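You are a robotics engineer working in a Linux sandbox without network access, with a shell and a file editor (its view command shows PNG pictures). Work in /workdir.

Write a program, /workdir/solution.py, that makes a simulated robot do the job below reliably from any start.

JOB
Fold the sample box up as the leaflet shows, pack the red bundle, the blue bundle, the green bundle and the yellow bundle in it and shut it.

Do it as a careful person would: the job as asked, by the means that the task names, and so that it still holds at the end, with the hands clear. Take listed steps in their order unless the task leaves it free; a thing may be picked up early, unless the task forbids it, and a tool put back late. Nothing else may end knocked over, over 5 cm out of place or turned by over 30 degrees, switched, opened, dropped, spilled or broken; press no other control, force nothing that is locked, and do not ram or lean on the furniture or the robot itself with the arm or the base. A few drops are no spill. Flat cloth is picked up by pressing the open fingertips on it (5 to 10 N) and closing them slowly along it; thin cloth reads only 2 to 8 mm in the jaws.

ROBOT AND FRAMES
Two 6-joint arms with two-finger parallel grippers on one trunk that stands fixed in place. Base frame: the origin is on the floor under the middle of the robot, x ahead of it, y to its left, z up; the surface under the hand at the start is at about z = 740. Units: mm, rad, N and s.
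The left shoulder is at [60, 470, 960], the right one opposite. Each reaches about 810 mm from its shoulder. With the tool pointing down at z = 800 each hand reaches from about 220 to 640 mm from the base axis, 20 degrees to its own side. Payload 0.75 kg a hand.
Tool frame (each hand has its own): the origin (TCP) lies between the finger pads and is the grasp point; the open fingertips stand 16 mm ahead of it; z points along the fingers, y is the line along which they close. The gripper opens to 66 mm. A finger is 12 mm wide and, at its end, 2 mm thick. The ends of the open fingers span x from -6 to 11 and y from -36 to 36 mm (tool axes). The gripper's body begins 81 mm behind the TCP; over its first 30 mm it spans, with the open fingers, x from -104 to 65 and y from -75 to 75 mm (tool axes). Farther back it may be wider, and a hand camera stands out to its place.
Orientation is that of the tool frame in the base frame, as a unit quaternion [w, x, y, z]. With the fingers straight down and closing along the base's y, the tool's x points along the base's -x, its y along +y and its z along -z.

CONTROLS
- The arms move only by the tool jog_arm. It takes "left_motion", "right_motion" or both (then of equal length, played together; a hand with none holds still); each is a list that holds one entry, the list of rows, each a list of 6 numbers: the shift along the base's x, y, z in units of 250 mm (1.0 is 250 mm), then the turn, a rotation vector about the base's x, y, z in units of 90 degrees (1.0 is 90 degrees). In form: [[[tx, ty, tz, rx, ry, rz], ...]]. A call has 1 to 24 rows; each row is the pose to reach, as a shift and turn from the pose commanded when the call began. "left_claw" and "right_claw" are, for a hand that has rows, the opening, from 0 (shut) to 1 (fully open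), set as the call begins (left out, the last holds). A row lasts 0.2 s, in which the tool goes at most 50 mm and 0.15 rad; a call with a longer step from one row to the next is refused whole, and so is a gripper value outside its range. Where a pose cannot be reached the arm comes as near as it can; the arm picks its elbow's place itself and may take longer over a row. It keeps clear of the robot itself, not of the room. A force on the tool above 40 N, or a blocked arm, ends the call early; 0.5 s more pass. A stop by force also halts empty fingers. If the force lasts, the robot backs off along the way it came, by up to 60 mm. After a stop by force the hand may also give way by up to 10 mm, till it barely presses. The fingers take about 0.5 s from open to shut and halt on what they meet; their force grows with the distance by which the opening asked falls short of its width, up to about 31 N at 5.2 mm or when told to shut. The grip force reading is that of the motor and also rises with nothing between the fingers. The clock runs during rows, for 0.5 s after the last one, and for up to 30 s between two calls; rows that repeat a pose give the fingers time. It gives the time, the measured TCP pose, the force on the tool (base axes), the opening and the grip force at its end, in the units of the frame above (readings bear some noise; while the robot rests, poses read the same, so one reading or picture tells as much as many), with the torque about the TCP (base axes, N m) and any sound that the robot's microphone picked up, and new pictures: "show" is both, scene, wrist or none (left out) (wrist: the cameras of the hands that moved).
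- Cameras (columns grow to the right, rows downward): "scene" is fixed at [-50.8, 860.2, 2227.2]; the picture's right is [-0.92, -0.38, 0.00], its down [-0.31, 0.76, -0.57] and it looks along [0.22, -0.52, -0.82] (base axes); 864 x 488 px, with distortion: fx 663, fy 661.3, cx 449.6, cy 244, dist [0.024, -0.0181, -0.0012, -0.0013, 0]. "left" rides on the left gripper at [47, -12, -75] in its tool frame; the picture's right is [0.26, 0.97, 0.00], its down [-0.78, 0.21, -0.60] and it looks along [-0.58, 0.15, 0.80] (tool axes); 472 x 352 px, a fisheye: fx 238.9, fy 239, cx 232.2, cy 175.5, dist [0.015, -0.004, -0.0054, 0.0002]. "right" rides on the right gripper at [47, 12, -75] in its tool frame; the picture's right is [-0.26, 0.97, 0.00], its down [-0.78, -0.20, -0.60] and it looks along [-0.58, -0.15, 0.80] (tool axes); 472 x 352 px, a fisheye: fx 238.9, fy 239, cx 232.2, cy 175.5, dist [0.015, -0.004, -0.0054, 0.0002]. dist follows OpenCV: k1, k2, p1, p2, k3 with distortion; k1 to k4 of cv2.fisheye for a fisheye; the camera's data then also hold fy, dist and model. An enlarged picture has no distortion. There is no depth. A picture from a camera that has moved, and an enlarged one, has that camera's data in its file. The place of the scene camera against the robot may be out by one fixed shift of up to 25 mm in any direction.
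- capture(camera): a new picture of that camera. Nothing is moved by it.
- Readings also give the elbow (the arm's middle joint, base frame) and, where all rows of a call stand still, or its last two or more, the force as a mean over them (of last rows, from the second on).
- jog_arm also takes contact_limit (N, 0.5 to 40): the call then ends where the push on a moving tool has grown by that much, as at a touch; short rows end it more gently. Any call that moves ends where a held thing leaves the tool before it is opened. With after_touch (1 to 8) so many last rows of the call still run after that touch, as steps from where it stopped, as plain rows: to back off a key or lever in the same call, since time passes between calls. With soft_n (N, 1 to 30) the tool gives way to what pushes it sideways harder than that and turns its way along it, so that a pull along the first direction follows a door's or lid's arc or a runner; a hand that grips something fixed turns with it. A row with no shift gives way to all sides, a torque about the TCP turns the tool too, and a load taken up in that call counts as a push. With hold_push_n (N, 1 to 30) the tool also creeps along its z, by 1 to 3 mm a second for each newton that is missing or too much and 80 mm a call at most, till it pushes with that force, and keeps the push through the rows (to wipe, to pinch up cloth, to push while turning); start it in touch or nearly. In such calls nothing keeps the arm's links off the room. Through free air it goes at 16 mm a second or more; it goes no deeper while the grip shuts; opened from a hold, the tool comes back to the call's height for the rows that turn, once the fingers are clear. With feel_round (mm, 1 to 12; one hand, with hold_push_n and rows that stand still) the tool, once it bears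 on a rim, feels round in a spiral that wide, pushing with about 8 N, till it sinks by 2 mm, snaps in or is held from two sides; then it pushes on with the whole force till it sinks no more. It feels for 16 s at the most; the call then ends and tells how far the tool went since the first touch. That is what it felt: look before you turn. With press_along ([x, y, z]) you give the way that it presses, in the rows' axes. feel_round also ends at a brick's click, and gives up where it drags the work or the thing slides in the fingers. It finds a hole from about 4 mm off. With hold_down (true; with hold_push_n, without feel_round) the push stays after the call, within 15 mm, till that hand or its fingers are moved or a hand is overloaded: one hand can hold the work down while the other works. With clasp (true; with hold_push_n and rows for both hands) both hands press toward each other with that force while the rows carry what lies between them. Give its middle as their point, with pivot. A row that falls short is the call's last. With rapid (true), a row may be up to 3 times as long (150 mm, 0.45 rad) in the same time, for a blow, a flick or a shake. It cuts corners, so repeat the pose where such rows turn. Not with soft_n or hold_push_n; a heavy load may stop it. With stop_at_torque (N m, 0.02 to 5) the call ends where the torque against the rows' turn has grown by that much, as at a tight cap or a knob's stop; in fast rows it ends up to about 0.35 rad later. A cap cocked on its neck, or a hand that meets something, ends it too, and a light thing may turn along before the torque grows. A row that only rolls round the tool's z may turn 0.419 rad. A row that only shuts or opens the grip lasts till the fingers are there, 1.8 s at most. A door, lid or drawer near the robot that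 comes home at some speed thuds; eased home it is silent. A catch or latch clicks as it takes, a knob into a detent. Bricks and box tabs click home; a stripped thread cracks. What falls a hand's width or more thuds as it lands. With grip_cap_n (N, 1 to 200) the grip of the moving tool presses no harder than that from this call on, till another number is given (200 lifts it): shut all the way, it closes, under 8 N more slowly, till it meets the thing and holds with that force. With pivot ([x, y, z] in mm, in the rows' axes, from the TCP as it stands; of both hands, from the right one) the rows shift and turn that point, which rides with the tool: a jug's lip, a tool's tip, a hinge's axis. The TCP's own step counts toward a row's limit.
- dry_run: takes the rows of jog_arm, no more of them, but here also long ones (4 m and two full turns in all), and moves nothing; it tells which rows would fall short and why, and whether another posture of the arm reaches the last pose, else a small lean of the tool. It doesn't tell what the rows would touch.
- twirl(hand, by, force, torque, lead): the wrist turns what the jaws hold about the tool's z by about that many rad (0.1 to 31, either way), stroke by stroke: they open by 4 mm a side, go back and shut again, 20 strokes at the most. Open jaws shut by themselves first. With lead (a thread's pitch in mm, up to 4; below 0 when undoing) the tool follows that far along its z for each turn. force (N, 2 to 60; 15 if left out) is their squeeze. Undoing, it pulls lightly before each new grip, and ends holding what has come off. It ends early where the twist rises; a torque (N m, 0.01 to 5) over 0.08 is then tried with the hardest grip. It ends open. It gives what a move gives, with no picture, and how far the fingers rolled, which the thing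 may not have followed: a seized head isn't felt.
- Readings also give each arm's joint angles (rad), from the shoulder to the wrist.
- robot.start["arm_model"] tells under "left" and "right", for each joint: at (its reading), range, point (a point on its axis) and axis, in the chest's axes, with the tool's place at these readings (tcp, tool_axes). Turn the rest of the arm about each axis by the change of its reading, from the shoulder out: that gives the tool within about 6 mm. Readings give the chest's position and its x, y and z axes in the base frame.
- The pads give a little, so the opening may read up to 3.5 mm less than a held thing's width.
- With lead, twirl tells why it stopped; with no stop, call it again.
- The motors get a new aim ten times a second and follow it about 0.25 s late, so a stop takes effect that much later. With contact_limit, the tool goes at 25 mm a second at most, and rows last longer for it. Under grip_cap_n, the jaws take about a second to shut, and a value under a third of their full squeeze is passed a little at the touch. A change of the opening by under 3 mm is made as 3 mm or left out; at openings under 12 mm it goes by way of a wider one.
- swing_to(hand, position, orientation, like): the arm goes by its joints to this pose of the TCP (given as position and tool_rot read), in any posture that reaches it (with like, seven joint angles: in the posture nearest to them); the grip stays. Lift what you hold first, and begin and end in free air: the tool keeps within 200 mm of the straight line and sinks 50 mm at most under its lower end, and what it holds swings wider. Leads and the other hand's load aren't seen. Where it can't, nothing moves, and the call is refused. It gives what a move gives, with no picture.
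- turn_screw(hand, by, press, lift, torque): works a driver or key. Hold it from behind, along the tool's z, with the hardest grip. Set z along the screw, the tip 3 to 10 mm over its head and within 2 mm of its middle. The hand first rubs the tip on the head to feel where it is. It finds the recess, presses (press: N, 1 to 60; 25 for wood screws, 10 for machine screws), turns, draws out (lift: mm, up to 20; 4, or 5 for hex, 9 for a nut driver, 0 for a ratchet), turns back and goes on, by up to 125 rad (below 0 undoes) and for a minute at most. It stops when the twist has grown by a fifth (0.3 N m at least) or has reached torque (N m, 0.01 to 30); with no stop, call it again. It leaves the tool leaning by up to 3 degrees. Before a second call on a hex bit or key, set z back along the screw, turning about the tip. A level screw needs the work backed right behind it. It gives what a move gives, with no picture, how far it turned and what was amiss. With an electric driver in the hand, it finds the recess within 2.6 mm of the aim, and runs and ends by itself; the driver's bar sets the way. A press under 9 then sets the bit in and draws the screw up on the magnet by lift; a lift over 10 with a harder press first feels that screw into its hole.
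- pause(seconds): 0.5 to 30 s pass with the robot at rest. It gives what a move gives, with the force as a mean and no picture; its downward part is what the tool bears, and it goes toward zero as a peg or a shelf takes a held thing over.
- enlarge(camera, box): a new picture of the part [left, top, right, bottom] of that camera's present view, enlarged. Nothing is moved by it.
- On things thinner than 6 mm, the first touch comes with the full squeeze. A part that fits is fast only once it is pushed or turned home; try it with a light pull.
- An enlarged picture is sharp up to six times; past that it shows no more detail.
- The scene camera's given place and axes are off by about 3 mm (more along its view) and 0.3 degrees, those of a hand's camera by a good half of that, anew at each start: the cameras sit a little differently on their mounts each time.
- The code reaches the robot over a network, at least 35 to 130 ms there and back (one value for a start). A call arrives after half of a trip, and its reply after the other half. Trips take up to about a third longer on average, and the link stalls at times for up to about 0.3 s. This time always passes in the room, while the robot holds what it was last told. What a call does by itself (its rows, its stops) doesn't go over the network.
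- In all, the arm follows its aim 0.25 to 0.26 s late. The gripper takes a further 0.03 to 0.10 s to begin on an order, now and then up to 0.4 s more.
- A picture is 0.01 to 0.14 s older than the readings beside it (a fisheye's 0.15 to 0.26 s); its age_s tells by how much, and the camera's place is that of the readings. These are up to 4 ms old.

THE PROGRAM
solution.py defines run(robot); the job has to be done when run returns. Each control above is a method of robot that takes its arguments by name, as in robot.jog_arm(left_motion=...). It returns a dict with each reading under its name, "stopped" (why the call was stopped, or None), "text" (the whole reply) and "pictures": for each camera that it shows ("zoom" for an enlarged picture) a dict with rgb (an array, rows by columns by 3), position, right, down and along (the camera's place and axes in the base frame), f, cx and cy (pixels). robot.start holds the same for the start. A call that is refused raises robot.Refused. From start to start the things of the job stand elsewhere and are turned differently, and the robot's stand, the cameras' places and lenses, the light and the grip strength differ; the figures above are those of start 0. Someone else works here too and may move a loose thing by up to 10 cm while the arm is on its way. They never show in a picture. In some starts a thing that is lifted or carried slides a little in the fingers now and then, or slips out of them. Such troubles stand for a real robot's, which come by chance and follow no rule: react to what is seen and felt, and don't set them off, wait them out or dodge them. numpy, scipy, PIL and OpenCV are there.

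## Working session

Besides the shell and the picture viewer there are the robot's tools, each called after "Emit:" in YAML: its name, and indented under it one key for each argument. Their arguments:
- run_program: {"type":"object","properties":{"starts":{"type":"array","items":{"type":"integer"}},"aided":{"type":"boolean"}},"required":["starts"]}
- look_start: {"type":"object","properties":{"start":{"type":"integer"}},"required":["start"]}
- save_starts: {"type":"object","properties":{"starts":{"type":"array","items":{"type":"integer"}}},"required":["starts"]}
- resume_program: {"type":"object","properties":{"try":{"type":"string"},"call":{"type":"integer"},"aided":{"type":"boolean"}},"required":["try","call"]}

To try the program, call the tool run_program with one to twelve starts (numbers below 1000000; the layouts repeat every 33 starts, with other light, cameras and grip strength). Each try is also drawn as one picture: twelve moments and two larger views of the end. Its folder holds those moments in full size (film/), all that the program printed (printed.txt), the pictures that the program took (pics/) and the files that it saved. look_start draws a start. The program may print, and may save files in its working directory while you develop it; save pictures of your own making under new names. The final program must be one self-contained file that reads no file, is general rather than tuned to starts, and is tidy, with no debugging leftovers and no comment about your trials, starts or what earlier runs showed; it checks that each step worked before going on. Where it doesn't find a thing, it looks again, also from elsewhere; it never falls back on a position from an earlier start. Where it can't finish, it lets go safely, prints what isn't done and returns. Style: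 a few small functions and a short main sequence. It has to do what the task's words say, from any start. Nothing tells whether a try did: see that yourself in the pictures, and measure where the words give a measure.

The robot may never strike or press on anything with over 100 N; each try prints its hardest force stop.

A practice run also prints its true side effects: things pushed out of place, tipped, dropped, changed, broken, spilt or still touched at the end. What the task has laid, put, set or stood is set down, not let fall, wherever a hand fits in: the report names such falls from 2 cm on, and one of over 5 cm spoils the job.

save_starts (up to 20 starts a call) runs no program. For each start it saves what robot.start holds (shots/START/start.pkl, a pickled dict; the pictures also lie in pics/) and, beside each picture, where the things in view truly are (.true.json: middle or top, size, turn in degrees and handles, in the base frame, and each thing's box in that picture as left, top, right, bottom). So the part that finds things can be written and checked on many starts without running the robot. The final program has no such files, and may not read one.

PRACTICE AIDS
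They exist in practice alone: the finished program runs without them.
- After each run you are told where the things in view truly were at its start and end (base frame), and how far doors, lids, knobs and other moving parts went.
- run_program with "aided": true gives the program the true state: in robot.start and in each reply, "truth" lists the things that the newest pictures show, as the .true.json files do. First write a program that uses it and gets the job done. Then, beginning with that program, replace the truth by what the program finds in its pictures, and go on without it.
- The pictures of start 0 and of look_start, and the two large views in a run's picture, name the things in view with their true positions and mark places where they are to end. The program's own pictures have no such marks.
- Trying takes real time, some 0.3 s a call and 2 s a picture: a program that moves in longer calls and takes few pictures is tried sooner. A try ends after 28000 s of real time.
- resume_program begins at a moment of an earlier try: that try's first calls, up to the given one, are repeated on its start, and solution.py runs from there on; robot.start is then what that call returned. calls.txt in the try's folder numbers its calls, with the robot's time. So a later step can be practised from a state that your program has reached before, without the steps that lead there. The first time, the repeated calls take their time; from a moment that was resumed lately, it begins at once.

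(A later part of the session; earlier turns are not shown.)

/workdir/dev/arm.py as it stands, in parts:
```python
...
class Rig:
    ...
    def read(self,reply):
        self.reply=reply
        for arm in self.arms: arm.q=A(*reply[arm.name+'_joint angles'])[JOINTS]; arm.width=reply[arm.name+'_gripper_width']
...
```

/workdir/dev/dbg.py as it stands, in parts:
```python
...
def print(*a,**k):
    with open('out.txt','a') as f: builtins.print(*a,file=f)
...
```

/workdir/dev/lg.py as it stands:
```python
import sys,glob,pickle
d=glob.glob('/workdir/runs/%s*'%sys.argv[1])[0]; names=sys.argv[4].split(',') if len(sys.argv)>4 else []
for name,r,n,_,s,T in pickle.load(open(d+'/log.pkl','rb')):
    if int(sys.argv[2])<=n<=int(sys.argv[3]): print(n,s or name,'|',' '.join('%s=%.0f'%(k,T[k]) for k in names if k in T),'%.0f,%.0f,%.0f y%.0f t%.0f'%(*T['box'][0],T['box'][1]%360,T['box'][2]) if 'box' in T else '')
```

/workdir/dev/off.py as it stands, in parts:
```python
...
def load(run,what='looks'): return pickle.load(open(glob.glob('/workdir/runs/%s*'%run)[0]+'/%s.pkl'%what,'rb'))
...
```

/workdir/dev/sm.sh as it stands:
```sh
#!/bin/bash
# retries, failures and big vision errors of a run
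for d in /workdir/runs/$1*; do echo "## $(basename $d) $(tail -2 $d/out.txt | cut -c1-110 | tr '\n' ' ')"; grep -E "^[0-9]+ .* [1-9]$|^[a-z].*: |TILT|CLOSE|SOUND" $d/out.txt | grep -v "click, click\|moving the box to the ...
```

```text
truly, at the start (base frame, mm): sample box middle [389.0, 82.0, 741.0], turned 149.0 degrees; bundle middle [498.0, 467.0, 752.0], turned -89.0 degrees; sample box inside top [388.0, 81.0, 743.0], turned 149.0 degrees; bundle middle [366.0, 373.0, 752.0], turned 28.0 degrees; bundle middle [635.0, -416.0, 752.0], turned 157.0 degrees; bundle middle [419.0, -363.0, 752.0], turned -75.0 degrees; sample box inner wall middle [477.0, 229.0, 741.0], turned to -0.0 degrees (shut 90.0, open 0.0); sample box wall top middle [463.0, 206.0, 741.0], turned to -0.0 degrees (shut 90.0, open 0.0); sample box lid middle [272.0, -113.0, 741.0], turned to -0.0 degrees (shut 90.0, open 0.0); sample box left lid wing middle [366.0, -173.0, 741.0], turned to 0.0 degrees (shut 90.0, open 0.0); sample box front wall middle [449.0, 182.0, 741.0], turned to -0.0 degrees (shut 90.0, open 0.0); sample box right front ear middle [346.0, 245.0, 741.0], turned to -0.0 degrees (shut 90.0, open 0.0); sample box back wall middle [329.0, -18.0, 741.0], turned to -0.0 degrees (shut 90.0, open 0.0); sample box lid flap middle [217.0, -204.0, 741.0], turned to 0.0 degrees (shut 90.0, open 0.0); sample box left back ear middle [433.0, -79.0, 741.0], turned to 0.0 degrees (shut 90.0, open 0.0); sample box right lid wing middle [175.0, -59.0, 741.0], turned to 0.0 degrees (shut 90.0, open 0.0)
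truly, at the end (base frame, mm): sample box wall top middle [391.0, 108.0, 791.0], turned to 85.2 degrees (shut 90.0, open 0.0); sample box lid flap middle [391.0, 100.0, 770.0], turned to 87.1 degrees (shut 90.0, open 0.0); sample box back wall middle [390.0, -73.0, 766.0], turned to 87.4 degrees (shut 90.0, open 0.0); sample box front wall middle [391.0, 111.0, 766.0], turned to 89.4 degrees (shut 90.0, open 0.0); sample box inner wall middle [391.0, 104.0, 767.0], turned to 94.0 degrees (shut 90.0, open 0.0); sample box lid middle [390.0, 12.0, 790.0], turned to 92.6 degrees (shut 90.0, open 0.0); sample box right lid wing middle [298.0, 17.0, 771.0], turned to 89.0 degrees (shut 90.0, open 0.0); sample box right side middle [294.0, 20.0, 766.0], turned to 89.9 degrees (shut 90.0, open 0.0); sample box left side middle [487.0, 19.0, 766.0], turned to 90.0 degrees (shut 90.0, open 0.0); leaflet middle [743.0, 6.0, 873.0], turned -97.0 degrees
truly, parts that move: sample box inner wall turns from 90 (shut) to 0 (open) degrees: -0 at the start, -0 to 109.2 on the way, 94 at the end; sample box wall top turns from 90 (shut) to 0 (open) degrees: -0 at the start, -0.1 to 97 on the way, 85.2 at the end; sample box lid turns from 90 (shut) to 0 (open) degrees: -0 at the start, -0.8 to 92.6 on the way, 92.6 at the end; sample box left lid wing turns from 90 (shut) to 0 (open) degrees: 0 at the start, 0 to 164.6 on the way, 95.4 at the end; sample box front wall turns from 90 (shut) to 0 (open) degrees: -0 at the start, -0.1 to 90.5 on the way, 89.4 at the end; sample box right front ear turns from 90 (shut) to 0 (open) degrees: -0 at the start, -54 to 147.7 on the way, 89.6 at the end; sample box back wall turns from 90 (shut) to 0 (open) degrees: -0 at the start, -0.1 to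 90.5 on the way, 87.4 at the end; sample box lid flap turns from 90 (shut) to 0 (open) degrees: 0 at the start, 0 to 109.9 on the way, 87.1 at the end

start 46: the program ran to its end; ended at 1012 s after 454 calls; force stops 0; side effects: none; picture: runs/068_start46/film.png
truly, at the start (base frame, mm): sample box middle [407.0, 94.0, 741.0], turned -174.0 degrees; bundle middle [498.0, 373.0, 752.0], turned -1.0 degrees; sample box inside top [407.0, 92.0, 743.0], turned -174.0 degrees; bundle middle [550.0, 304.0, 752.0], turned 4.0 degrees; bundle middle [420.0, -371.0, 752.0], turned -102.0 degrees; bundle middle [515.0, -348.0, 752.0], turned 180.0 degrees; sample box right side middle [286.0, 81.0, 741.0], turned to 0.0 degrees (shut 90.0, open 0.0); sample box right front ear middle [274.0, 198.0, 741.0], turned to -0.0 degrees (shut 90.0, open 0.0); sample box front wall middle [394.0, 210.0, 741.0], turned to -0.0 degrees (shut 90.0, open 0.0); sample box right lid wing middle [320.0, -147.0, 741.0], turned to 0.0 degrees (shut 90.0, open 0.0); sample box wall top middle [392.0, 237.0, 741.0], turned to -0.0 degrees (shut 90.0, open 0.0); sample box inner wall middle [389.0, 265.0, 741.0], turned to 0.0 degrees (shut 90.0, open 0.0); sample box lid middle [430.0, -132.0, 741.0], turned to 0.0 degrees (shut 90.0, open 0.0); sample box right back ear middle [298.0, -34.0, 741.0], turned to 0.0 degrees (shut 90.0, open 0.0); sample box back wall middle [419.0, -22.0, 741.0], turned to -0.0 degrees (shut 90.0, open 0.0); sample box lid flap middle [441.0, -238.0, 741.0], turned to 0.0 degrees (shut 90.0, open 0.0)
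truly, at the end (base frame, mm): sample box wall top middle [388.0, 110.0, 791.0], turned to 88.8 degrees (shut 90.0, open 0.0); sample box lid flap middle [388.0, 102.0, 770.0], turned to 87.3 degrees (shut 90.0, open 0.0); sample box front wall middle [388.0, 114.0, 766.0], turned to 89.4 degrees (shut 90.0, open 0.0); sample box back wall middle [392.0, -71.0, 766.0], turned to 87.7 degrees (shut 90.0, open 0.0); sample box inner wall middle [388.0, 107.0, 767.0], turned to 90.4 degrees (shut 90.0, open 0.0); sample box lid middle [390.0, 15.0, 790.0], turned to 92.4 degrees (shut 90.0, open 0.0); sample box right lid wing middle [298.0, 16.0, 771.0], turned to 89.7 degrees (shut 90.0, open 0.0); sample box right side middle [294.0, 20.0, 766.0], turned to 91.5 degrees (shut 90.0, open 0.0); sample box left side middle [487.0, 24.0, 766.0], turned to 90.0 degrees (shut 90.0, open 0.0); leaflet middle [742.0, 24.0, 873.0], turned -82.0 degrees
truly, parts that move: sample box right side turns from 90 (shut) to 0 (open) degrees: 0 at the start, 0 to 155.8 on the way, 91.5 at the end; sample box right front ear turns from 90 (shut) to 0 (open) degrees: -0 at the start, -62 to 154.1 on the way, 89.6 at the end; sample box front wall turns from 90 (shut) to 0 (open) degrees: -0 at the start, -0.1 to 90.5 on the way, 89.4 at the end; sample box right lid wing turns from 90 (shut) to 0 (open) degrees: 0 at the start, 0 to 156.3 on the way, 89.7 at the end; sample box wall top turns from 90 (shut) to 0 (open) degrees: -0 at the start, -0.1 to 97.8 on the way, 88.8 at the end; sample box inner wall turns from 90 (shut) to 0 (open) degrees: 0 at the start, 0 to 109.5 on the way, 90.4 at the end; sample box lid turns from 90 (shut) to 0 (open) degrees: 0 at the start, -0.8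 to 92.4 on the way, 92.4 at the end; sample box right back ear turns from 90 (shut) to 0 (open) degrees: 0 at the start, -62 to 163.7 on the way, 92.4 at the end

start 47: the program ran to its end; ended at 1011 s after 460 calls; force stops 0; side effects: none; picture: runs/068_start47/film.png
truly, at the start (base frame, mm): sample box middle [383.0, 61.0, 741.0], turned -175.0 degrees; bundle middle [320.0, 413.0, 752.0], turned -22.0 degrees; sample box inside top [383.0, 59.0, 743.0], turned -175.0 degrees; bundle middle [494.0, 353.0, 752.0], turned -29.0 degrees; bundle middle [419.0, -389.0, 752.0], turned 90.0 degrees; bundle middle [630.0, -380.0, 752.0], turned -29.0 degrees; sample box wall top middle [371.0, 205.0, 741.0], turned to -0.0 degrees (shut 90.0, open 0.0); sample box inner wall middle [368.0, 232.0, 741.0], turned to 0.0 degrees (shut 90.0, open 0.0); sample box front wall middle [373.0, 177.0, 741.0], turned to -0.0 degrees (shut 90.0, open 0.0); sample box right front ear middle [252.0, 168.0, 741.0], turned to -0.0 degrees (shut 90.0, open 0.0); sample box left front ear middle [493.0, 188.0, 741.0], turned to -0.0 degrees (shut 90.0, open 0.0); sample box right side middle [262.0, 51.0, 741.0], turned to 0.0 degrees (shut 90.0, open 0.0); sample box left side middle [504.0, 71.0, 741.0], turned to 0.0 degrees (shut 90.0, open 0.0); sample box right back ear middle [272.0, -65.0, 741.0], turned to 0.0 degrees (shut 90.0, open 0.0); sample box right lid wing middle [292.0, -178.0, 741.0], turned to 0.0 degrees (shut 90.0, open 0.0); sample box back wall middle [393.0, -55.0, 741.0], turned to -0.0 degrees (shut 90.0, open 0.0)
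truly, at the end (base frame, mm): sample box wall top middle [394.0, 108.0, 791.0], turned to 89.3 degrees (shut 90.0, open 0.0); sample box lid flap middle [394.0, 100.0, 770.0], turned to 87.2 degrees (shut 90.0, open 0.0); sample box front wall middle [394.0, 111.0, 766.0], turned to 89.4 degrees (shut 90.0, open 0.0); sample box back wall middle [392.0, -73.0, 766.0], turned to 87.5 degrees (shut 90.0, open 0.0); sample box inner wall middle [394.0, 104.0, 767.0], turned to 89.9 degrees (shut 90.0, open 0.0); sample box lid middle [393.0, 13.0, 790.0], turned to 92.5 degrees (shut 90.0, open 0.0); sample box right lid wing middle [301.0, 17.0, 771.0], turned to 89.3 degrees (shut 90.0, open 0.0); sample box right side middle [297.0, 21.0, 766.0], turned to 90.0 degrees (shut 90.0, open 0.0); sample box left side middle [490.0, 18.0, 766.0], turned to 90.0 degrees (shut 90.0, open 0.0); leaflet middle [765.0, -35.0, 873.0], turned -91.0 degrees
truly, parts that move: sample box wall top turns from 90 (shut) to 0 (open) degrees: -0 at the start, -1.5 to 97.6 on the way, 89.3 at the end; sample box inner wall turns from 90 (shut) to 0 (open) degrees: 0 at the start, 0 to 108.6 on the way, 89.9 at the end; sample box front wall turns from 90 (shut) to 0 (open) degrees: -0 at the start, -0.3 to 90.5 on the way, 89.4 at the end; sample box right front ear turns from 90 (shut) to 0 (open) degrees: -0 at the start, -56.4 to 152.9 on the way, 89.6 at the end; sample box left front ear turns from 90 (shut) to 0 (open) degrees: -0 at the start, -75.4 to 144.8 on the way, 89.6 at the end; sample box right side turns from 90 (shut) to 0 (open) degrees: 0 at the start, 0 to 154.1 on the way, 90 at the end; sample box left side turns from 90 (shut) to 0 (open) degrees: 0 at the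 start, 0 to 160 on the way, 90 at the end; sample box right back ear turns from 90 (shut) to 0 (open) degrees: 0 at the start, -56.4 to 163.1 on the way, 90.5 at the end

start 50: the program ran to its end; ended at 1182 s after 546 calls; force stops 0; side effects: none; picture: runs/068_start50/film.png
truly, at the start (base frame, mm): sample box middle [410.0, 38.0, 741.0], turned 152.0 degrees; bundle middle [511.0, 314.0, 752.0], turned 123.0 degrees; sample box inside top [409.0, 36.0, 743.0], turned 152.0 degrees; bundle middle [422.0, 459.0, 752.0], turned 119.0 degrees; bundle middle [549.0, -257.0, 752.0], turned 105.0 degrees; bundle middle [276.0, -407.0, 752.0], turned -131.0 degrees; sample box right front ear middle [358.0, 198.0, 741.0], turned to -0.0 degrees (shut 90.0, open 0.0); sample box front wall middle [465.0, 141.0, 741.0], turned to -0.0 degrees (shut 90.0, open 0.0); sample box wall top middle [478.0, 165.0, 741.0], turned to -0.0 degrees (shut 90.0, open 0.0); sample box right side middle [303.0, 94.0, 741.0], turned to 0.0 degrees (shut 90.0, open 0.0); sample box inner wall middle [490.0, 189.0, 741.0], turned to 0.0 degrees (shut 90.0, open 0.0); sample box lid middle [304.0, -163.0, 741.0], turned to 0.0 degrees (shut 90.0, open 0.0); sample box back wall middle [356.0, -65.0, 741.0], turned to -0.0 degrees (shut 90.0, open 0.0); sample box left lid wing middle [401.0, -218.0, 741.0], turned to 0.0 degrees (shut 90.0, open 0.0); sample box left front ear middle [572.0, 85.0, 741.0], turned to -0.0 degrees (shut 90.0, open 0.0); sample box right lid wing middle [204.0, -114.0, 741.0], turned to 0.0 degrees (shut 90.0, open 0.0)
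truly, at the end (base frame, mm): sample box wall top middle [393.0, 110.0, 791.0], turned to 89.1 degrees (shut 90.0, open 0.0); sample box lid flap middle [393.0, 101.0, 770.0], turned to 87.1 degrees (shut 90.0, open 0.0); sample box front wall middle [393.0, 113.0, 766.0], turned to 89.4 degrees (shut 90.0, open 0.0); sample box inner wall middle [393.0, 106.0, 767.0], turned to 90.1 degrees (shut 90.0, open 0.0); sample box back wall middle [392.0, -72.0, 766.0], turned to 87.4 degrees (shut 90.0, open 0.0); sample box lid middle [393.0, 14.0, 790.0], turned to 92.6 degrees (shut 90.0, open 0.0); sample box right side middle [297.0, 21.0, 766.0], turned to 91.5 degrees (shut 90.0, open 0.0); sample box left side middle [489.0, 21.0, 766.0], turned to 90.1 degrees (shut 90.0, open 0.0); leaflet middle [749.0, -6.0, 873.0], turned -89.0 degrees
truly, parts that move: sample box right front ear turns from 90 (shut) to 0 (open) degrees: -0 at the start, -72.6 to 154.8 on the way, 89.6 at the end; sample box front wall turns from 90 (shut) to 0 (open) degrees: -0 at the start, -0.1 to 90.6 on the way, 89.4 at the end; sample box wall top turns from 90 (shut) to 0 (open) degrees: -0 at the start, -0.3 to 98 on the way, 89.1 at the end; sample box right side turns from 90 (shut) to 0 (open) degrees: 0 at the start, 0 to 159.1 on the way, 91.5 at the end; sample box inner wall turns from 90 (shut) to 0 (open) degrees: 0 at the start, 0 to 109.6 on the way, 90.1 at the end; sample box lid turns from 90 (shut) to 0 (open) degrees: 0 at the start, -0.9 to 92.6 on the way, 92.6 at the end; sample box back wall turns from 90 (shut) to 0 (open) degrees: -0 at the start, -0 to 90.5 on the way, 87.4 at the end; sample box left lid wing turns from 90 (shut) to 0 (open) degrees: 0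 at the start, 0 to 165.7 on the way, 96.5 at the end

start 51: the program ran to its end; ended at 1053 s after 462 calls; force stops 0; side effects: none; picture: runs/068_start51/film.png
truly, at the start (base frame, mm): sample box middle [402.0, 22.0, 741.0], turned 149.0 degrees; bundle middle [410.0, 334.0, 752.0], turned -164.0 degrees; sample box inside top [401.0, 20.0, 743.0], turned 149.0 degrees; bundle middle [600.0, 423.0, 752.0], turned -94.0 degrees; bundle middle [438.0, -405.0, 752.0], turned 52.0 degrees; bundle middle [546.0, -251.0, 752.0], turned 82.0 degrees; sample box lid middle [284.0, -173.0, 741.0], turned to -0.0 degrees (shut 90.0, open 0.0); sample box back wall middle [342.0, -78.0, 741.0], turned to -0.0 degrees (shut 90.0, open 0.0); sample box left lid wing middle [378.0, -233.0, 741.0], turned to 0.0 degrees (shut 90.0, open 0.0); sample box left back ear middle [445.0, -140.0, 741.0], turned to 0.0 degrees (shut 90.0, open 0.0); sample box right front ear middle [359.0, 185.0, 741.0], turned to -0.0 degrees (shut 90.0, open 0.0); sample box right lid wing middle [187.0, -118.0, 741.0], turned to 0.0 degrees (shut 90.0, open 0.0); sample box right side middle [298.0, 84.0, 741.0], turned to 0.0 degrees (shut 90.0, open 0.0); sample box right back ear middle [238.0, -15.0, 741.0], turned to 0.0 degrees (shut 90.0, open 0.0); sample box lid flap middle [229.0, -264.0, 741.0], turned to 0.0 degrees (shut 90.0, open 0.0); sample box front wall middle [462.0, 121.0, 741.0], turned to -0.0 degrees (shut 90.0, open 0.0)
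truly, at the end (base frame, mm): sample box wall top middle [399.0, 113.0, 791.0], turned to 88.8 degrees (shut 90.0, open 0.0); sample box lid flap middle [399.0, 105.0, 770.0], turned to 87.2 degrees (shut 90.0, open 0.0); sample box front wall middle [399.0, 116.0, 766.0], turned to 89.4 degrees (shut 90.0, open 0.0); sample box back wall middle [401.0, -68.0, 766.0], turned to 87.5 degrees (shut 90.0, open 0.0); sample box inner wall middle [399.0, 109.0, 767.0], turned to 90.4 degrees (shut 90.0, open 0.0); sample box lid middle [400.0, 17.0, 790.0], turned to 92.5 degrees (shut 90.0, open 0.0); sample box right lid wing middle [308.0, 20.0, 771.0], turned to 89.7 degrees (shut 90.0, open 0.0); sample box right side middle [304.0, 23.0, 766.0], turned to 91.5 degrees (shut 90.0, open 0.0); sample box left side middle [496.0, 25.0, 766.0], turned to 90.0 degrees (shut 90.0, open 0.0); leaflet middle [743.0, 11.0, 873.0], turned -97.0 degrees
truly, parts that move: sample box lid turns from 90 (shut) to 0 (open) degrees: -0 at the start, -0.9 to 92.5 on the way, 92.5 at the end; sample box back wall turns from 90 (shut) to 0 (open) degrees: -0 at the start, -0 to 90.6 on the way, 87.5 at the end; sample box left lid wing turns from 90 (shut) to 0 (open) degrees: 0 at the start, 0 to 159.1 on the way, 92.3 at the end; sample box left back ear turns from 90 (shut) to 0 (open) degrees: 0 at the start, -76.3 to 159.2 on the way, 90.7 at the end; sample box right front ear turns from 90 (shut) to 0 (open) degrees: -0 at the start, -62.5 to 155.4 on the way, 89.6 at the end; sample box right lid wing turns from 90 (shut) to 0 (open) degrees: 0 at the start, 0 to 159.1 on the way, 89.7 at the end; sample box right side turns from 90 (shut) to 0 (open) degrees: 0 at the start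, 0 to 155.9 on the way, 91.5 at the end; sample box right back ear turns from 90 (shut) to 0 (open) degrees: 0 at the start, -62.5 to 163.1 on the way, 91.1 at the end

start 71: the program ran to its end; ended at 1069 s after 470 calls; force stops 0; side effects: none; picture: runs/068_start71/film.png
truly, at the start (base frame, mm): sample box middle [472.0, 75.0, 741.0], turned 154.0 degrees; bundle middle [608.0, 455.0, 752.0], turned -143.0 degrees; sample box inside top [471.0, 74.0, 743.0], turned 154.0 degrees; bundle middle [386.0, 312.0, 752.0], turned -112.0 degrees; bundle middle [445.0, -369.0, 752.0], turned 116.0 degrees; bundle middle [650.0, -360.0, 752.0], turned 77.0 degrees; sample box lid middle [371.0, -129.0, 741.0], turned to 0.0 degrees (shut 90.0, open 0.0); sample box lid flap middle [324.0, -224.0, 741.0], turned to 0.0 degrees (shut 90.0, open 0.0); sample box right lid wing middle [270.0, -83.0, 741.0], turned to 0.0 degrees (shut 90.0, open 0.0); sample box right side middle [363.0, 129.0, 741.0], turned to 0.0 degrees (shut 90.0, open 0.0); sample box left lid wing middle [469.0, -181.0, 741.0], turned to 0.0 degrees (shut 90.0, open 0.0); sample box back wall middle [420.0, -29.0, 741.0], turned to -0.0 degrees (shut 90.0, open 0.0); sample box right back ear middle [312.0, 25.0, 741.0], turned to 0.0 degrees (shut 90.0, open 0.0); sample box right front ear middle [415.0, 234.0, 741.0], turned to -0.0 degrees (shut 90.0, open 0.0); sample box left back ear middle [529.0, -82.0, 741.0], turned to 0.0 degrees (shut 90.0, open 0.0); sample box front wall middle [523.0, 179.0, 741.0], turned to -0.0 degrees (shut 90.0, open 0.0)
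truly, at the end (base frame, mm): sample box wall top middle [401.0, 105.0, 791.0], turned to 89.6 degrees (shut 90.0, open 0.0); sample box lid flap middle [401.0, 96.0, 770.0], turned to 87.3 degrees (shut 90.0, open 0.0); sample box front wall middle [401.0, 108.0, 766.0], turned to 89.4 degrees (shut 90.0, open 0.0); sample box inner wall middle [401.0, 101.0, 766.0], turned to 89.6 degrees (shut 90.0, open 0.0); sample box back wall middle [402.0, -77.0, 766.0], turned to 87.6 degrees (shut 90.0, open 0.0); sample box lid middle [401.0, 9.0, 791.0], turned to 92.4 degrees (shut 90.0, open 0.0); sample box right lid wing middle [309.0, 12.0, 771.0], turned to 89.6 degrees (shut 90.0, open 0.0); sample box right side middle [305.0, 16.0, 766.0], turned to 91.4 degrees (shut 90.0, open 0.0); sample box left side middle [498.0, 16.0, 766.0], turned to 90.0 degrees (shut 90.0, open 0.0); leaflet middle [818.0, -50.0, 873.0], turned -90.0 degrees
truly, parts that move: sample box lid turns from 90 (shut) to 0 (open) degrees: 0 at the start, -1 to 92.4 on the way, 92.4 at the end; sample box lid flap turns from 90 (shut) to 0 (open) degrees: 0 at the start, 0 to 113.7 on the way, 87.3 at the end; sample box right lid wing turns from 90 (shut) to 0 (open) degrees: 0 at the start, 0 to 158.5 on the way, 89.6 at the end; sample box right side turns from 90 (shut) to 0 (open) degrees: 0 at the start, 0 to 158.2 on the way, 91.4 at the end; sample box left lid wing turns from 90 (shut) to 0 (open) degrees: 0 at the start, 0 to 160 on the way, 92.5 at the end; sample box back wall turns from 90 (shut) to 0 (open) degrees: -0 at the start, -0 to 90.6 on the way, 87.6 at the end; sample box right back ear turns from 90 (shut) to 0 (open) degrees: 0 at the start, -70 to 164.5 on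 the way, 91.5 at the end; sample box right front ear turns from 90 (shut) to 0 (open) degrees: -0 at the start, -70 to 154.5 on the way, 89.6 at the end
```

```bash
cd /workdir/dev; ./sm.sh 068; cat ../runs/068_start44/out.txt | cut -c1-200; python3 lg.py 068_start44 30 88 LS,LW | cut -c1-170
```

```text
## 068_start34 DONE FW=89 WT=89 IW=90 BW=88 LD=92 FL=87 RF=90 RB=92 LF=90 LB=90 390,15,741 y180 t0 wall 849 calls 450 t 1000 
starting the creases: stopped in row 3 (right hand): the force on the tool passed its limit at 44 N (the readings are from after t;54 starting the creases 1;
## 068_start36 DONE FW=89 WT=89 IW=90 BW=87 LD=93 FL=87 RF=90 RB=90 LF=90 LB=89 396,23,741 y180 t0 wall 920 calls 506 t 1090 
46 moving the box to the far side station 2;54 moving the box to the far side station 3;62 moving the box to the far side station 4;starting the creases: stopped in row 3 (right hand): the force on the tool passed its limit at 44 N (the readings are from after t;86 starting the creases 1;starting the creases: stopped in row 5 (right hand): the held thing left the tool; the commanded pose is now the measured one;322 locking the front wall 1;
## 068_start39 DONE FW=89 WT=89 IW=90 BW=88 LD=92 FL=88 RF=90 RB=93 RW=90 LF=90 LB=91 397,21,741 y180 t0 wall 847 calls 441 t 998 
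306 folding the wings in 1;
## 068_start40 DONE FW=89 WT=90 IW=89 BW=87 LD=93 FL=87 RF=90 RB=90 LF=90 LB=89 385,14,741 y180 t0 wall 872 calls 468 t 1029 
333 folding the wings in 1;
## 068_start42 DONE FW=89 WT=89 IW=90 BW=88 LD=92 FL=87 RF=90 RB=93 LF=90 LB=90 397,24,741 y181 t0 wall 880 calls 468 t 1027 
152 folding the sides up 1;334 folding the wings in 1;
## 068_start44 FAILED starting the creases FW=0 WT=-0 IW=-0 BW=-0 LD=0 RS=0 RF=0 LF=0 LB=0 LW=2 382,50,742 y179 t0 wall 166 calls 88 t 187 
32 moving the box to the far side station 2;56 starting the creases 1;72 starting the creases 2;
## 068_start45 DONE FW=89 WT=85 IW=94 BW=87 LD=93 FL=87 RF=90 RB=90 RW=89 LF=90 LB=89 LW=95 391,20,741 y179 t0 wall 905 calls 477 t 1067 
starting the creases: stopped in row 3 (right hand): the force on the tool passed its limit at 48 N (the readings are from after t;65 starting the creases 1;343 folding the wings in 1;
## 068_start46 DONE FW=89 WT=89 IW=90 BW=88 LD=92 FL=87 RF=90 RB=92 LF=90 LB=89 390,22,741 y181 t0 wall 843 calls 454 t 1012 

## 068_start47 DONE FW=89 WT=89 IW=90 BW=88 LD=92 FL=87 RF=90 RB=90 LF=90 LB=90 393,20,741 y179 t0 wall 855 calls 460 t 1011 
97 starting the creases 1;325 folding the wings in 1;
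## 068_start50 DONE FW=89 WT=89 IW=90 BW=87 LD=93 FL=87 RF=90 RB=90 LF=90 LB=89 393,21,741 y180 t0 wall 990 calls 546 t 1182 
47 moving the box to the far side station 2;79 starting the creases 1;119 starting the creases 1;189 folding the sides up 1;213 folding the sides up 2;363 locking the front wall 1;
## 068_start51 DONE FW=89 WT=89 IW=90 BW=88 LD=92 FL=87 RF=90 RB=91 LF=90 LB=91 400,24,741 y180 t0 wall 881 calls 462 t 1053 

## 068_start71 DONE FW=89 WT=90 IW=90 BW=88 LD=92 FL=87 RF=90 RB=92 RW=90 LF=90 LB=90 401,16,741 y180 t0 wall 898 calls 470 t 1069 
61 moving the box to the far side station 2;
== 0 begin call 0 t 0
cal 14 101 2.2 [400.3   5.8] 157.7 [-26  -2   0  92  14  35   0   4   0   0   1  -1] [-12   0  -5  53  27   0   0  -4  -2  -1   1   1]
== 1 clear_bundles call 9 t 32
   seen  r 320,369,114(-4,4,2) b 579,294,104(-2,-0,-1) g 391,-510,134(-5,2,2) y 579,-444,2(-10,-1,-2)
   look 16 400,6,157.7 d(-3.9,0.0,-0.3)
== 2 start_creases call 16 t 57
16 moving the box to the far side station 0
   look 24 384,49,172.6 d(-3.7,-0.2,-0.4)
24 moving the box to the far side station 1
   look 32 378,50,176.4 d(-4.7,-0.6,-0.6)
32 moving the box to the far side station 2
   look 40 376,49,178.6 d(-4.0,-1.2,-0.4)
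40 starting the creases 0
   look 56 379,49,178.7 d(-3.4,-1.4,-0.3) LS=11/9 LW=3/3
56 starting the creases 1
   look 72 378,49,178.9 d(-3.5,-1.0,-0.1) LS=11/9 LW=3/2
72 starting the creases 2
   look 88 378,49,178.5 d(-3.8,-0.8,-0.5) LS=11/9 LW=2/2
FAILED starting the creases FW=0 WT=-0 IW=-0 BW=-0 LD=0 RS=0 RF=0 LF=0 LB=0 LW=2 382,50,742 y179 t0
wall 166 calls 88 t 187
30 l 1.7,-7.8,92.5 e 1.7,0.7,-2.5 F 0,-0,-7 w0  r -1.7,224.7,95.2 e -1.7,1.2,0.2 F -1,-0,-6 w0   | LS=0 LW=0 383,51,742 y177 t0
31 l -50.3,-86.5,148.5 e -0.3,-1.5,-1.5 F 1,-1,-6 w66  r 49.7,206.0,150.0 e -0.4,1.0,-0.0 F -0,2,-7 w66   | LS=0 383,51,742 y177 t0
32 l 50.7,-86.5,148.4 e 0.7,-1.5,-1.6 F -8,9,-1 w66  r -50.5,205.8,149.4 e -0.5,0.8,-0.6 F 10,6,-2 w66   | LW=0 383,51,742 y177 t0
33 l -0.3,-15.3,98.2 e -0.3,-0.3,-1.8 F 9,-9,1 w0  r 1.6,229.8,97.5 e 1.6,-0.2,-2.5 F -8,-8,-3 w0   | LS=0 LW=0 383,51,742 y177 t0
34 l 0.9,-16.1,11.9 e 0.9,-1.1,-1.1 F -0,2,3 w0  r 1.5,230.9,12.3 e 1.5,0.9,-0.7 F 0,-2,4 w0   | LS=0 LW=0 383,51,742 y177 t0
35 l 1.4,-15.8,3.5 e 1.4,-0.7,0.5 F 5,-4,19 w0  r 1.8,231.0,0.9 e 1.8,1.0,-2.1 F 0,-1,17 w0   | LS=0 LW=0 383,50,741 y177 t0
36 l 12.7,-14.5,2.9 e 8.4,-0.1,-0.1 F -13,2,12 w0  r -14.6,232.0,1.4 e -3.3,1.9,-1.6 F 14,3,16 w0   | LS=0 LW=0 380,50,741 y179 t0
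37 l 8.2,-15.5,3.3 e 8.2,-0.5,0.3 F 1,0,16 w0  r -3.6,231.7,1.4 e -3.6,1.7,-1.6 F 1,2,13 w0   | LS=0 LW=0 380,50,741 y179 t0
38 l 3.7,-6.3,92.7 e 3.7,2.3,-2.3 F 1,-1,-7 w0  r -2.0,225.5,93.7 e -2.0,2.0,-1.3 F 1,1,-6 w0   | LS=0 LW=0 380,50,742 y179 t0
39 l -50.1,-86.8,147.6 e -0.1,-1.8,-2.4 F 0,0,-7 w66  r 48.6,205.9,150.6 e -1.4,0.9,0.6 F 0,1,-6 w66   | LS=0 380,50,742 y179 t0
40 l 50.0,-85.6,149.6 e 0.0,-0.6,-0.4 F -8,8,-1 w66  r -50.2,206.0,148.6 e -0.2,1.0,-1.4 F 10,7,0 w66   | LW=0 380,50,742 y179 t0
41 l -86.0,-67.0,68.7 e -0.5,-2.0,-1.3 F 18,-13,1 w66  r -80.2,266.4,68.8 e 0.9,1.4,-1.2 F 12,7,2 w58   | LS=0 LW=0 380,50,742 y179 t0
42 l -87.3,-67.4,3.6 e -1.8,-2.4,1.1 F 6,-5,22 w65  r -81.9,267.2,1.3 e -0.8,2.2,-1.2 F -2,-2,22 w57   | LS=0 LW=0 380,50,742 y179 t0
43 l -91.8,-67.0,2.3 e -2.5,-2.0,-0.2 F -9,8,20 w55  r -86.5,266.9,0.5 e -1.6,1.9,-2.0 F -4,-2,18 w46   | LS=0 LW=0 382,50,742 y179 t0
44 l -91.6,-67.4,2.7 e -2.3,-2.4,0.2 F -16,9,14 w55  r -87.0,267.3,0.6 e -2.1,2.3,-2.0 F -12,-5,14 w46   | LS=1 LW=1 382,50,742 y179 t0
45 l -91.9,-68.0,2.1 e -2.6,-3.0,-0.4 F -20,11,22 w55  r -86.1,266.7,0.5 e -1.2,1.7,-2.1 F -16,-6,19 w46   | LS=3 LW=3 382,50,742 y179 t0
46 l -91.9,-67.7,2.5 e -2.6,-2.7,-0.0 F -18,11,24 w54  r -85.9,266.9,-0.2 e -1.0,1.9,-2.7 F -19,-8,22 w46   | LS=9 LW=8 382,50,742 y179 t0
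47 l -91.1,-67.2,2.2 e -1.8,-2.2,-0.3 F -18,11,24 w54  r -78.2,267.4,-2.4 e 6.7,2.4,-4.9 F -9,-5,25 w28   | LS=22 LW=3 382,50,742 y179 t0
48 l -83.7,-67.6,-1.4 e 6.4,-2.6,-3.9 F -6,2,26 w35  r -87.5,267.0,-0.1 e 6.4,2.0,-2.6 F -6,-5,29 w28   | LS=9 LW=3 382,50,742 y179 t0
49 l -91.5,-67.7,1.4 e 7.1,-2.7,-1.2 F 0,-0,31 w34  r -87.1,267.2,-0.7 e 7.0,2.2,-3.2 F 3,5,39 w27   | LS=9 LW=3 382,50,742 y179 t0
50 pause | LS=9 LW=3 382,50,742 y179 t0
51 l -108.6,-67.4,17.0 e -10.1,-2.4,14.5 F 10,-9,3 w37  r -107.5,262.4,21.2 e -13.3,-2.6,18.7 F 9,7,2 w26   | LS=9 LW=3 382,50,742 y179 t0
52 l -121.8,-54.6,50.8 e -23.3,10.4,36.8 F -1,2,-5 w49  r -122.8,250.9,52.4 e -28.7,-14.1,38.4 F 1,1,-7 w38   | LS=9 LW=3 382,50,742 y179 t0
53 l -123.4,-56.4,109.6 e -24.9,8.7,39.6 F 19,-15,-1 w49  r -122.1,250.9,110.6 e -28.0,-14.1,40.6 F 13,7,0 w38   | LS=9 LW=3 382,50,742 y179 t0
54 l -144.6,-50.4,150.3 e -27.1,12.1,55.3 F 16,-11,-1 w49  r -138.3,248.4,133.9 e -28.7,-14.1,38.9 F -0,1,-6 w38   | LS=9 LW=3 382,50,742 y179 t0
55 l -70.8,-76.0,190.0 e -24.3,10.2,40.0 F -14,11,-0 w66  r 16.9,191.9,191.4 e -29.6,-14.3,41.4 F -8,-8,-0 w66   | LS=9 LW=3 382,50,742 y179 t0
56 l 29.8,-73.5,190.2 e -23.7,10.3,40.2 F -9,9,1 w66  r -81.7,189.9,192.2 e -28.2,-13.9,42.2 F 10,8,-2 w66   | LW=3 382,50,742 y179 t0
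57 r -109.9,252.2,109.6 e -28.8,-12.8,39.6 F 12,8,-1 w58   | LW=3 382,50,742 y179 t0
58 r -99.4,259.0,23.6 e -18.3,-6.0,21.1 F -2,-1,4 w58   | LW=3 382,50,742 y179 t0
59 r -101.5,259.8,23.3 e -16.6,-5.2,20.8 F 2,0,2 w30   | LW=3 382,50,742 y179 t0
60 r -93.7,263.7,13.0 e -8.8,-1.3,10.5 F -4,-2,1 w27   | LW=3 382,50,742 y179 t0
61 r -83.7,264.2,2.3 e 1.2,-0.8,-0.3 F -12,-7,-3 w27   | LW=1 382,50,742 y179 t0
62 r -79.8,266.3,-0.0 e 5.1,1.2,-2.5 F -12,-7,-5 w27   | LW=2 382,50,742 y179 t0
63 r -78.4,269.2,-1.1 e 6.5,4.2,-3.6 F -10,-7,-6 w27   | LW=2 382,49,742 y179 t0
64 r -89.4,271.4,1.3 e 5.1,6.4,-1.2 F -7,-6,-3 w27   | LW=2 382,49,742 y179 t0
65 r -92.3,270.6,1.6 e 2.3,5.6,-1.0 F -3,-1,5 w27   | LW=2 383,49,742 y179 t0
66 pause | LW=2 383,49,742 y179 t0
67 r -105.7,264.0,17.7 e -11.2,-1.0,15.2 F 9,5,3 w27   | LW=2 382,50,742 y179 t0
68 r -122.7,250.0,52.6 e -28.2,-15.0,38.6 F 1,-0,-6 w39   | LW=2 382,50,742 y179 t0
69 r -122.1,251.2,111.3 e -27.6,-13.8,41.3 F 13,8,-0 w39   | LW=2 382,50,742 y179 t0
70 l 34.3,-74.5,191.0 e -21.7,9.4,41.0 F -5,4,-0 w66  r -137.3,247.7,133.7 e -27.8,-14.8,38.7 F -0,-0,-5 w39   | LW=2 382,50,742 y179 t0
71 l -69.4,-77.3,192.0 e -22.8,8.8,42.0 F 12,-9,-3 w66  r 19.0,192.6,193.2 e -27.6,-13.5,43.2 F -9,-8,1 w66   | LS=9 LW=2 382,50,742 y179 t0
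72 l 29.4,-74.6,191.8 e -24.0,9.2,41.8 F -9,10,0 w66  r -82.2,191.5,191.5 e -28.8,-12.3,41.5 F 11,8,-2 w66   | LW=2 382,50,742 y179 t0
73 r -109.2,253.0,109.6 e -28.1,-12.0,39.6 F 14,9,-1 w58   | LW=2 382,50,742 y179 t0
74 r -100.4,258.7,24.5 e -19.4,-6.3,22.0 F -1,-0,4 w58   | LW=2 382,50,742 y179 t0
75 r -101.6,260.0,21.9 e -16.7,-5.0,19.4 F -1,-0,2 w27   | LW=2 382,50,742 y179 t0
76 r -92.0,264.5,10.1 e -7.0,-0.5,7.6 F -6,-3,-0 w27   | LW=2 382,50,742 y179 t0
77 r -84.6,264.7,1.8 e 0.3,-0.3,-0.7 F -13,-7,-5 w27   | LW=1 382,51,742 y179 t0
78 r -80.4,266.4,0.4 e 4.6,1.4,-2.1 F -12,-6,-6 w27   | LW=2 382,51,742 y179 t0
79 r -78.1,270.0,-0.6 e 6.8,5.0,-3.1 F -10,-6,-6 w27   | LW=2 381,51,742 y178 t0
80 r -88.5,271.1,0.5 e 6.0,6.1,-2.0 F -8,-6,-5 w27   | LW=2 382,50,742 y178 t0
81 r -91.1,269.8,0.1 e 3.4,4.7,-2.5 F -5,-3,4 w26   | LW=2 382,50,742 y179 t0
82 pause | LW=2 382,50,742 y179 t0
83 r -105.5,264.9,16.9 e -10.9,-0.1,14.4 F 8,6,3 w27   | LW=2 382,50,742 y179 t0
84 r -123.3,250.9,51.8 e -28.8,-14.1,37.8 F 1,-1,-8 w39   | LW=2 382,50,742 y179 t0
85 r -121.9,250.6,111.0 e -27.4,-14.4,41.0 F 13,7,0 w39   | LW=2 382,50,742 y179 t0
86 l 31.4,-74.4,193.0 e -21.6,9.2,43.0 F -2,4,0 w66  r -138.5,248.1,133.2 e -29.0,-14.4,38.2 F -0,-1,-6 w39   | LW=2 382,50,742 y179 t0
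87 l -70.3,-75.6,192.2 e -23.2,10.3,42.2 F 11,-9,-2 w66  r 18.7,192.5,192.6 e -28.4,-13.5,42.6 F -10,-8,0 w66   | LS=9 LW=2 382,50,742 y179 t0
88 l 32.0,-71.5,191.2 e -20.9,12.5,41.2 F -7,11,-0 w66  r -81.5,190.4,191.4 e -28.7,-13.5,41.4 F 10,9,-2 w66   | LW=2 382,50,742 y179 t0
```

```bash
cd /workdir/dev; cat > g2.py <<'E'
import sys,glob,pickle,re
for d in sorted(glob.glob('/workdir/runs/%s*'%sys.argv[1])):
    L={l[2]:l for l in pickle.load(open(d+'/log.pkl','rb'))}
    out=open(d+'/out.txt').read(); print(d[-11:])
    for m in re.finditer(r'(\d+) starting the creases (\d)\n(?:.*\n)*?   look .*?\) (.*)',out):
        n0=int(m.group(1)); names=re.findall(r'(\w\w)=',m.group(3))[:2]
        for h in('left','right'):
            if (h[0]+' ') not in L[n0+3][4][:2] and '  '+h[0]+' ' not in L[n0+3][4]: continue
            k=[n for n in names if (n in('LS','RS','IW'))==(h=='left')]
            if not k: continue
            k=k[0]; rs=[L[n0+i][1] for i in range(2,10)]; Ts=[L[n0+i][5] for i in range(2,10)]
            if len(sys.argv)>2 and k not in sys.argv[2]: continue
            print('  ',n0,k,'w',*['%.0f'%r[h+'_gripper_width'] for r in rs[1:]],'| g',*['%.0f'%r[h+'_grasp_force'] for r in rs[1:7]],'| Fz',*['%.0f'%r[h+'_contact_force'][2] for r in rs],'| a',*['%.0f'%T.get(k,-1) for T in Ts[2:]])
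E
python3 g2.py 068 LW,LS
```

```text
068_start34
   38 LS w 56 56 56 56 55 54 38 | g 12 11 11 11 11 11 | Fz 24 21 14 21 24 23 25 1 | a 1 3 9 23 32 17
   38 LW w 49 49 49 49 26 26 26 | g 12 12 12 11 0 0 | Fz 21 18 14 22 23 28 30 0 | a 1 3 9 2 2 2
   54 LW w 47 47 47 47 46 45 37 | g 12 11 13 13 12 13 | Fz 20 19 14 21 24 23 24 24 | a 4 6 12 26 35 44
068_start36
   70 LS w 53 53 53 52 52 51 46 | g 11 12 13 13 12 12 | Fz 21 19 15 22 23 21 24 2 | a 1 3 9 22 30 40
   70 LW w 48 48 48 48 26 25 26 | g 11 12 13 13 0 0 | Fz 24 19 15 21 21 27 32 1 | a 1 3 9 1 1 1
   86 LW w 48 48 48 48 47 46 38 | g 11 13 13 12 13 13 | Fz 23 20 12 23 22 22 24 25 | a 2 5 10 25 34 42
068_start39
   32 LS w 55 55 55 55 54 53 47 | g 12 12 11 13 10 11 | Fz 22 20 15 22 23 22 24 21 | a 1 3 9 23 32 42
   32 LW w 49 49 49 49 48 47 28 | g 12 12 10 12 12 13 | Fz 22 19 16 21 23 24 23 26 | a 1 3 10 24 34 13
068_start40
   48 LS w 58 58 58 58 57 56 34 | g 12 12 12 11 10 10 | Fz 21 20 15 21 24 26 24 17 | a 1 3 9 24 33 18
   48 LW w 49 49 49 49 48 47 28 | g 12 12 12 12 10 11 | Fz 24 21 13 21 24 24 23 23 | a 1 3 9 24 34 12
068_start42
   38 LS w 56 55 55 55 54 53 36 | g 12 11 11 11 11 12 | Fz 23 21 17 20 23 23 25 17 | a 1 3 9 23 32 17
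   38 LW w 49 49 49 48 48 47 26 | g 12 11 11 13 13 13 | Fz 22 19 14 20 25 22 24 23 | a 2 4 9 24 33 12
068_start44
   40 LS w 55 55 55 54 54 35 34 | g 12 11 11 11 12 0 | Fz 22 20 14 22 24 24 26 31 | a 1 3 9 22 9 9
   40 LW w 46 46 46 46 28 28 27 | g 12 12 11 10 0 0 | Fz 22 18 14 19 22 25 29 39 | a 1 3 8 3 3 3
   56 LW w 30 27 27 27 27 27 27 | g 0 0 0 0 0 0 | Fz 4 2 1 -4 -5 -6 -3 6 | a 3 1 2 2 2 2
   72 LW w 27 27 27 27 27 27 26 | g 0 0 0 0 0 0 | Fz 4 2 -0 -5 -6 -6 -5 4 | a 2 1 2 2 2 2
068_start45
   49 LS w 55 54 54 54 53 52 39 | g 11 11 11 13 11 12 | Fz 21 20 15 20 23 23 26 1 | a 1 4 10 23 32 17
   49 LW w 46 46 46 46 45 24 26 | g 11 11 12 12 12 0 | Fz 22 18 14 21 24 21 28 1 | a 1 3 9 22 5 5
   65 LW w 47 47 47 47 46 45 38 | g 12 11 12 11 11 11 | Fz 24 19 12 22 23 22 24 26 | a 6 8 14 28 38 47
068_start46
   54 LS w 54 53 53 53 52 52 46 | g 11 12 12 10 12 12 | Fz 22 20 16 20 23 26 24 18 | a 1 3 9 22 31 40
   54 LW w 49 49 48 48 47 47 25 | g 11 10 12 11 12 11 | Fz 20 18 16 20 22 23 23 24 | a 1 4 10 24 34 15
068_start47
   41 LS w 54 54 54 53 52 52 32 | g 11 11 11 13 11 11 | Fz 24 23 15 20 22 24 27 18 | a 1 3 9 22 31 16
   41 LW w 47 47 47 47 46 45 24 | g 12 11 12 12 12 13 | Fz 24 18 14 21 23 22 22 26 | a 1 3 9 23 32 12
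068_start50
   55 LS w 56 56 56 56 35 34 33 | g 12 12 12 12 0 0 | Fz 24 22 16 21 24 29 28 28 | a 1 3 9 3 3 3
   55 LW w 45 44 44 44 44 42 24 | g 10 12 12 12 12 12 | Fz 20 16 12 20 23 21 20 26 | a 1 3 9 22 29 10
   79 LS w 54 54 54 54 53 52 46 | g 12 12 12 11 12 13 | Fz 24 23 15 21 24 24 26 20 | a 4 7 12 26 34 44
068_start51
   63 LS w 55 55 55 55 54 53 46 | g 12 12 11 11 11 12 | Fz 21 20 14 21 23 24 24 21 | a 1 4 9 23 32 42
   63 LW w 46 46 46 46 45 45 39 | g 12 11 10 12 14 11 | Fz 22 18 15 19 22 24 23 25 | a 1 4 9 23 32 42
068_start71
   69 LS w 56 56 56 56 55 54 40 | g 12 12 12 11 11 12 | Fz 24 21 16 20 24 24 23 18 | a 1 3 9 23 32 28
   69 LW w 47 46 46 46 45 45 40 | g 11 11 11 13 11 11 | Fz 21 20 13 23 20 22 27 26 | a 1 3 10 23 32 42
```

```bash
cd /workdir/runs; grep -A1 -h "moving the box" 068_start36/out.txt | grep -v "^--" | head -12 | cut -c1-100; echo; grep -A2 -h "folding the sides" 068_start50/out.txt 068_start42/out.txt | cut -c1-130; echo; grep -h -A2 "folding the wings" 068_start{39,40,42,45,47}/out.txt | grep -v "^--" | cut -c1-110; grep -h -A3 "locking" 068_start{36,50,45}/out.txt | cut -c1-120; grep -h pinch 068*/out.txt | cut -c1-50 | tr '\n' ';'
```

```text
30 moving the box to the far side station 0
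   look 38 406,45,166.9 d(-2.6,-1.0,-0.1)
38 moving the box to the far side station 1
   look 46 396,51,173.4 d(-3.2,-0.5,0.4)
46 moving the box to the far side station 2
   look 54 390,50,176.7 d(-3.0,-0.8,-0.3)
54 moving the box to the far side station 3
   look 62 384,51,177.7 d(-2.5,-0.9,-0.3)
62 moving the box to the far side station 4
   look 70 384,51,178.0 d(-3.2,-0.9,-0.0)
102 moving the box to the tray station 0
   look 110 409,51,179.4 d(-3.1,-1.0,0.4)

151 folding the sides up 0
   fold LS 22 158 440 13 LS=160 405,45,741 y179 t0
   look 175 406,45,178.8 d(0.3,-0.6,-0.2) LS=93/94 LF=-40/-42 LB=-40/-42
175 folding the sides up 0
   fold RS 10 164 80 3 RS=10 408,46,741 y179 t0
   look 189 409,46,178.8 d(1.1,-0.4,-0.2) RS=12 RF=-1/0 RB=-0/0
189 folding the sides up 1
   fold RS 12 160 80 5 RS=11 414,46,741 y179 t0
   look 205 415,46,178.8 d(1.0,-0.5,-0.2) RS=12/11 RF=-1/0 RB=-1/0
--
213 folding the sides up 2
   fold RS 13 158 440 17 RS=159 406,51,741 y179 t0
   look 241 406,51,178.2 d(1.0,0.4,-0.8) RS=92/93 RF=-37/-38 RB=-37/-38
--
102 folding the sides up 0
   fold LS 18 160 440 13 LS=160 400,54,741 y180 t0
   look 126 397,52,179.8 d(-3.0,-2.4,-0.2) LS=93/94 LF=-41/-42 LB=-41/-42
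126 folding the sides up 0
   fold RS 19 155 379 15 RS=147 404,54,741 y180 t0
   look 152 401,52,179.4 d(-2.8,-2.3,-0.6) RS=86/87 RF=-12/-13 RB=-12/-13
152 folding the sides up 1
   fold RS 86 160 305 6 RS=159 404,53,741 y180 t0
   look 169 402,51,179.4 d(-3.0,-2.3,-0.6) RS=93/94 RF=-38/-39 RB=-39/-39

272 folding the wings in 0
   fold LW 14 167 93 6 LW=164 401,148,742 y180 t0
   look 289 398,144,180.2 d(-3.5,-3.6,0.2) LW=96/96
289 folding the wings in 0
   fold RW 17 159 98 6 RW=153 406,149,742 y180 t0
   look 306 402,146,180.1 d(-3.6,-2.7,0.1) RW=88/88
306 folding the wings in 1
   fold RW 88 171 158 3 RW=169 406,149,742 y180 t0
   look 320 402,147,180.1 d(-4.2,-3.1,0.1) RW=101/100
290 folding the wings in 0
   fold LW 13 165 80 6 LW=164 403,138,742 y179 t0
   look 307 406,145,179.2 d(3.4,7.4,0.2) LW=95/95
315 folding the wings in 0
   fold RW 15 159 80 7 RW=155 391,146,742 y179 t0
   look 333 394,153,179.8 d(3.0,7.4,0.8) RW=88/90
333 folding the wings in 1
   fold RW 88 169 171 3 RW=166 391,145,742 y179 t0
   look 347 394,152,179.9 d(2.3,7.5,0.9) RW=99/99
299 folding the wings in 0
   fold LW 12 163 89 6 LW=164 403,146,742 y180 t0
   look 316 401,141,179.5 d(-2.0,-3.5,-0.5) LW=95/95
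316 folding the wings in 0
   fold RW 15 161 98 7 RW=153 406,147,742 y180 t0
   look 334 404,144,179.6 d(-2.1,-3.3,-0.4) RW=88/89
334 folding the wings in 1
   fold RW 88 170 153 3 RW=167 406,147,742 y180 t0
   look 348 404,144,179.5 d(-1.8,-3.1,-0.5) RW=100/99
300 folding the wings in 0
   fold LW 21 169 80 6 LW=165 404,137,742 y179 t0
   look 317 403,141,179.2 d(-0.5,3.6,0.2) LW=95/96
317 folding the wings in 0
   fold RW 17 163 94 7 RW=154 407,138,742 y179 t0
   look 335 407,142,179.2 d(-0.4,4.0,0.2) RW=88/89
343 folding the wings in 1
   fold RW 88 168 164 3 RW=164 394,148,742 y180 t0
   look 357 394,152,180.4 d(-0.5,3.9,0.4) RW=96/98
290 folding the wings in 0
   fold LW 12 168 93 6 LW=165 404,139,742 y180 t0
   look 307 403,141,179.8 d(-0.5,3.2,-0.2) LW=96/96
307 folding the wings in 0
   fold RW 17 161 80 7 RW=154 405,139,742 y180 t0
   look 325 405,142,179.8 d(-0.3,2.9,-0.2) RW=89/90
325 folding the wings in 1
   fold RW 89 170 163 3 RW=166 405,139,742 y180 t0
   look 339 405,142,179.8 d(-0.3,3.5,-0.2) RW=100/98
304 locking the front wall 0
   look 322 402,60,180.2 d(-2.9,-0.7,0.2) WT=90/70 IW=90/108 RB=90/92 LF=83/90 LB=91/90
322 locking the front wall 1
   SOUND 327 ['heard: click, click']
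   look 340 402,62,180.0 d(-2.1,-0.5,0.0) RB=92/92 LF=83/90 LB=91/90
== 6 fold_lid_edges call 340 t 716
--
345 locking the front wall 0
   look 363 408,54,179.4 d(0.8,0.7,-0.6) WT=90/70 IW=90/108 RB=89/92 LF=83/90 LB=88/90
363 locking the front wall 1
   SOUND 368 ['heard: click, click']
   look 381 408,54,179.4 d(0.8,0.8,-0.6) RB=88/92 LF=83/90 LB=85/90
== 6 fold_lid_edges call 381 t 806
--
274 locking the front wall 0
   SOUND 279 ['heard: click, click']
   look 292 411,56,179.9 d(-1.4,6.5,0.9) RF=83/90 RB=92/94 LF=83/90 LB=83/88
== 6 fold_lid_edges call 292 t 651
   pinch 8.3 20.2 FW=90 WT=71 IW=109 395,48,741 y1;   pinch 8.3 22.0 FW=90 WT=71 IW=109 406,57,741 y1;   pinch 8.1 29.5 FW=90 WT=71 IW=109 402,58,741 y1;   pinch 8.2 32.6 FW=90 WT=70 IW=110 398,45,741 y1;   pinch 8.2 33.1 FW=90 WT=70 IW=110 408,51,741 y1;   pinch 8.3 24.0 FW=90 WT=71 IW=109 411,48,741 y1;   pinch 8.1 24.6 FW=90 WT=71 IW=109 401,58,741 y1;   pinch 8.4 20.6 FW=90 WT=72 IW=109 410,41,741 y1;   pinch 8.4 22.0 FW=90 WT=71 IW=109 408,53,741 y1;   pinch 8.2 33.3 FW=90 WT=70 IW=110 404,56,741 y1;   pinch 8.1 28.2 FW=90 WT=71 IW=109 415,49,741 y1;
```

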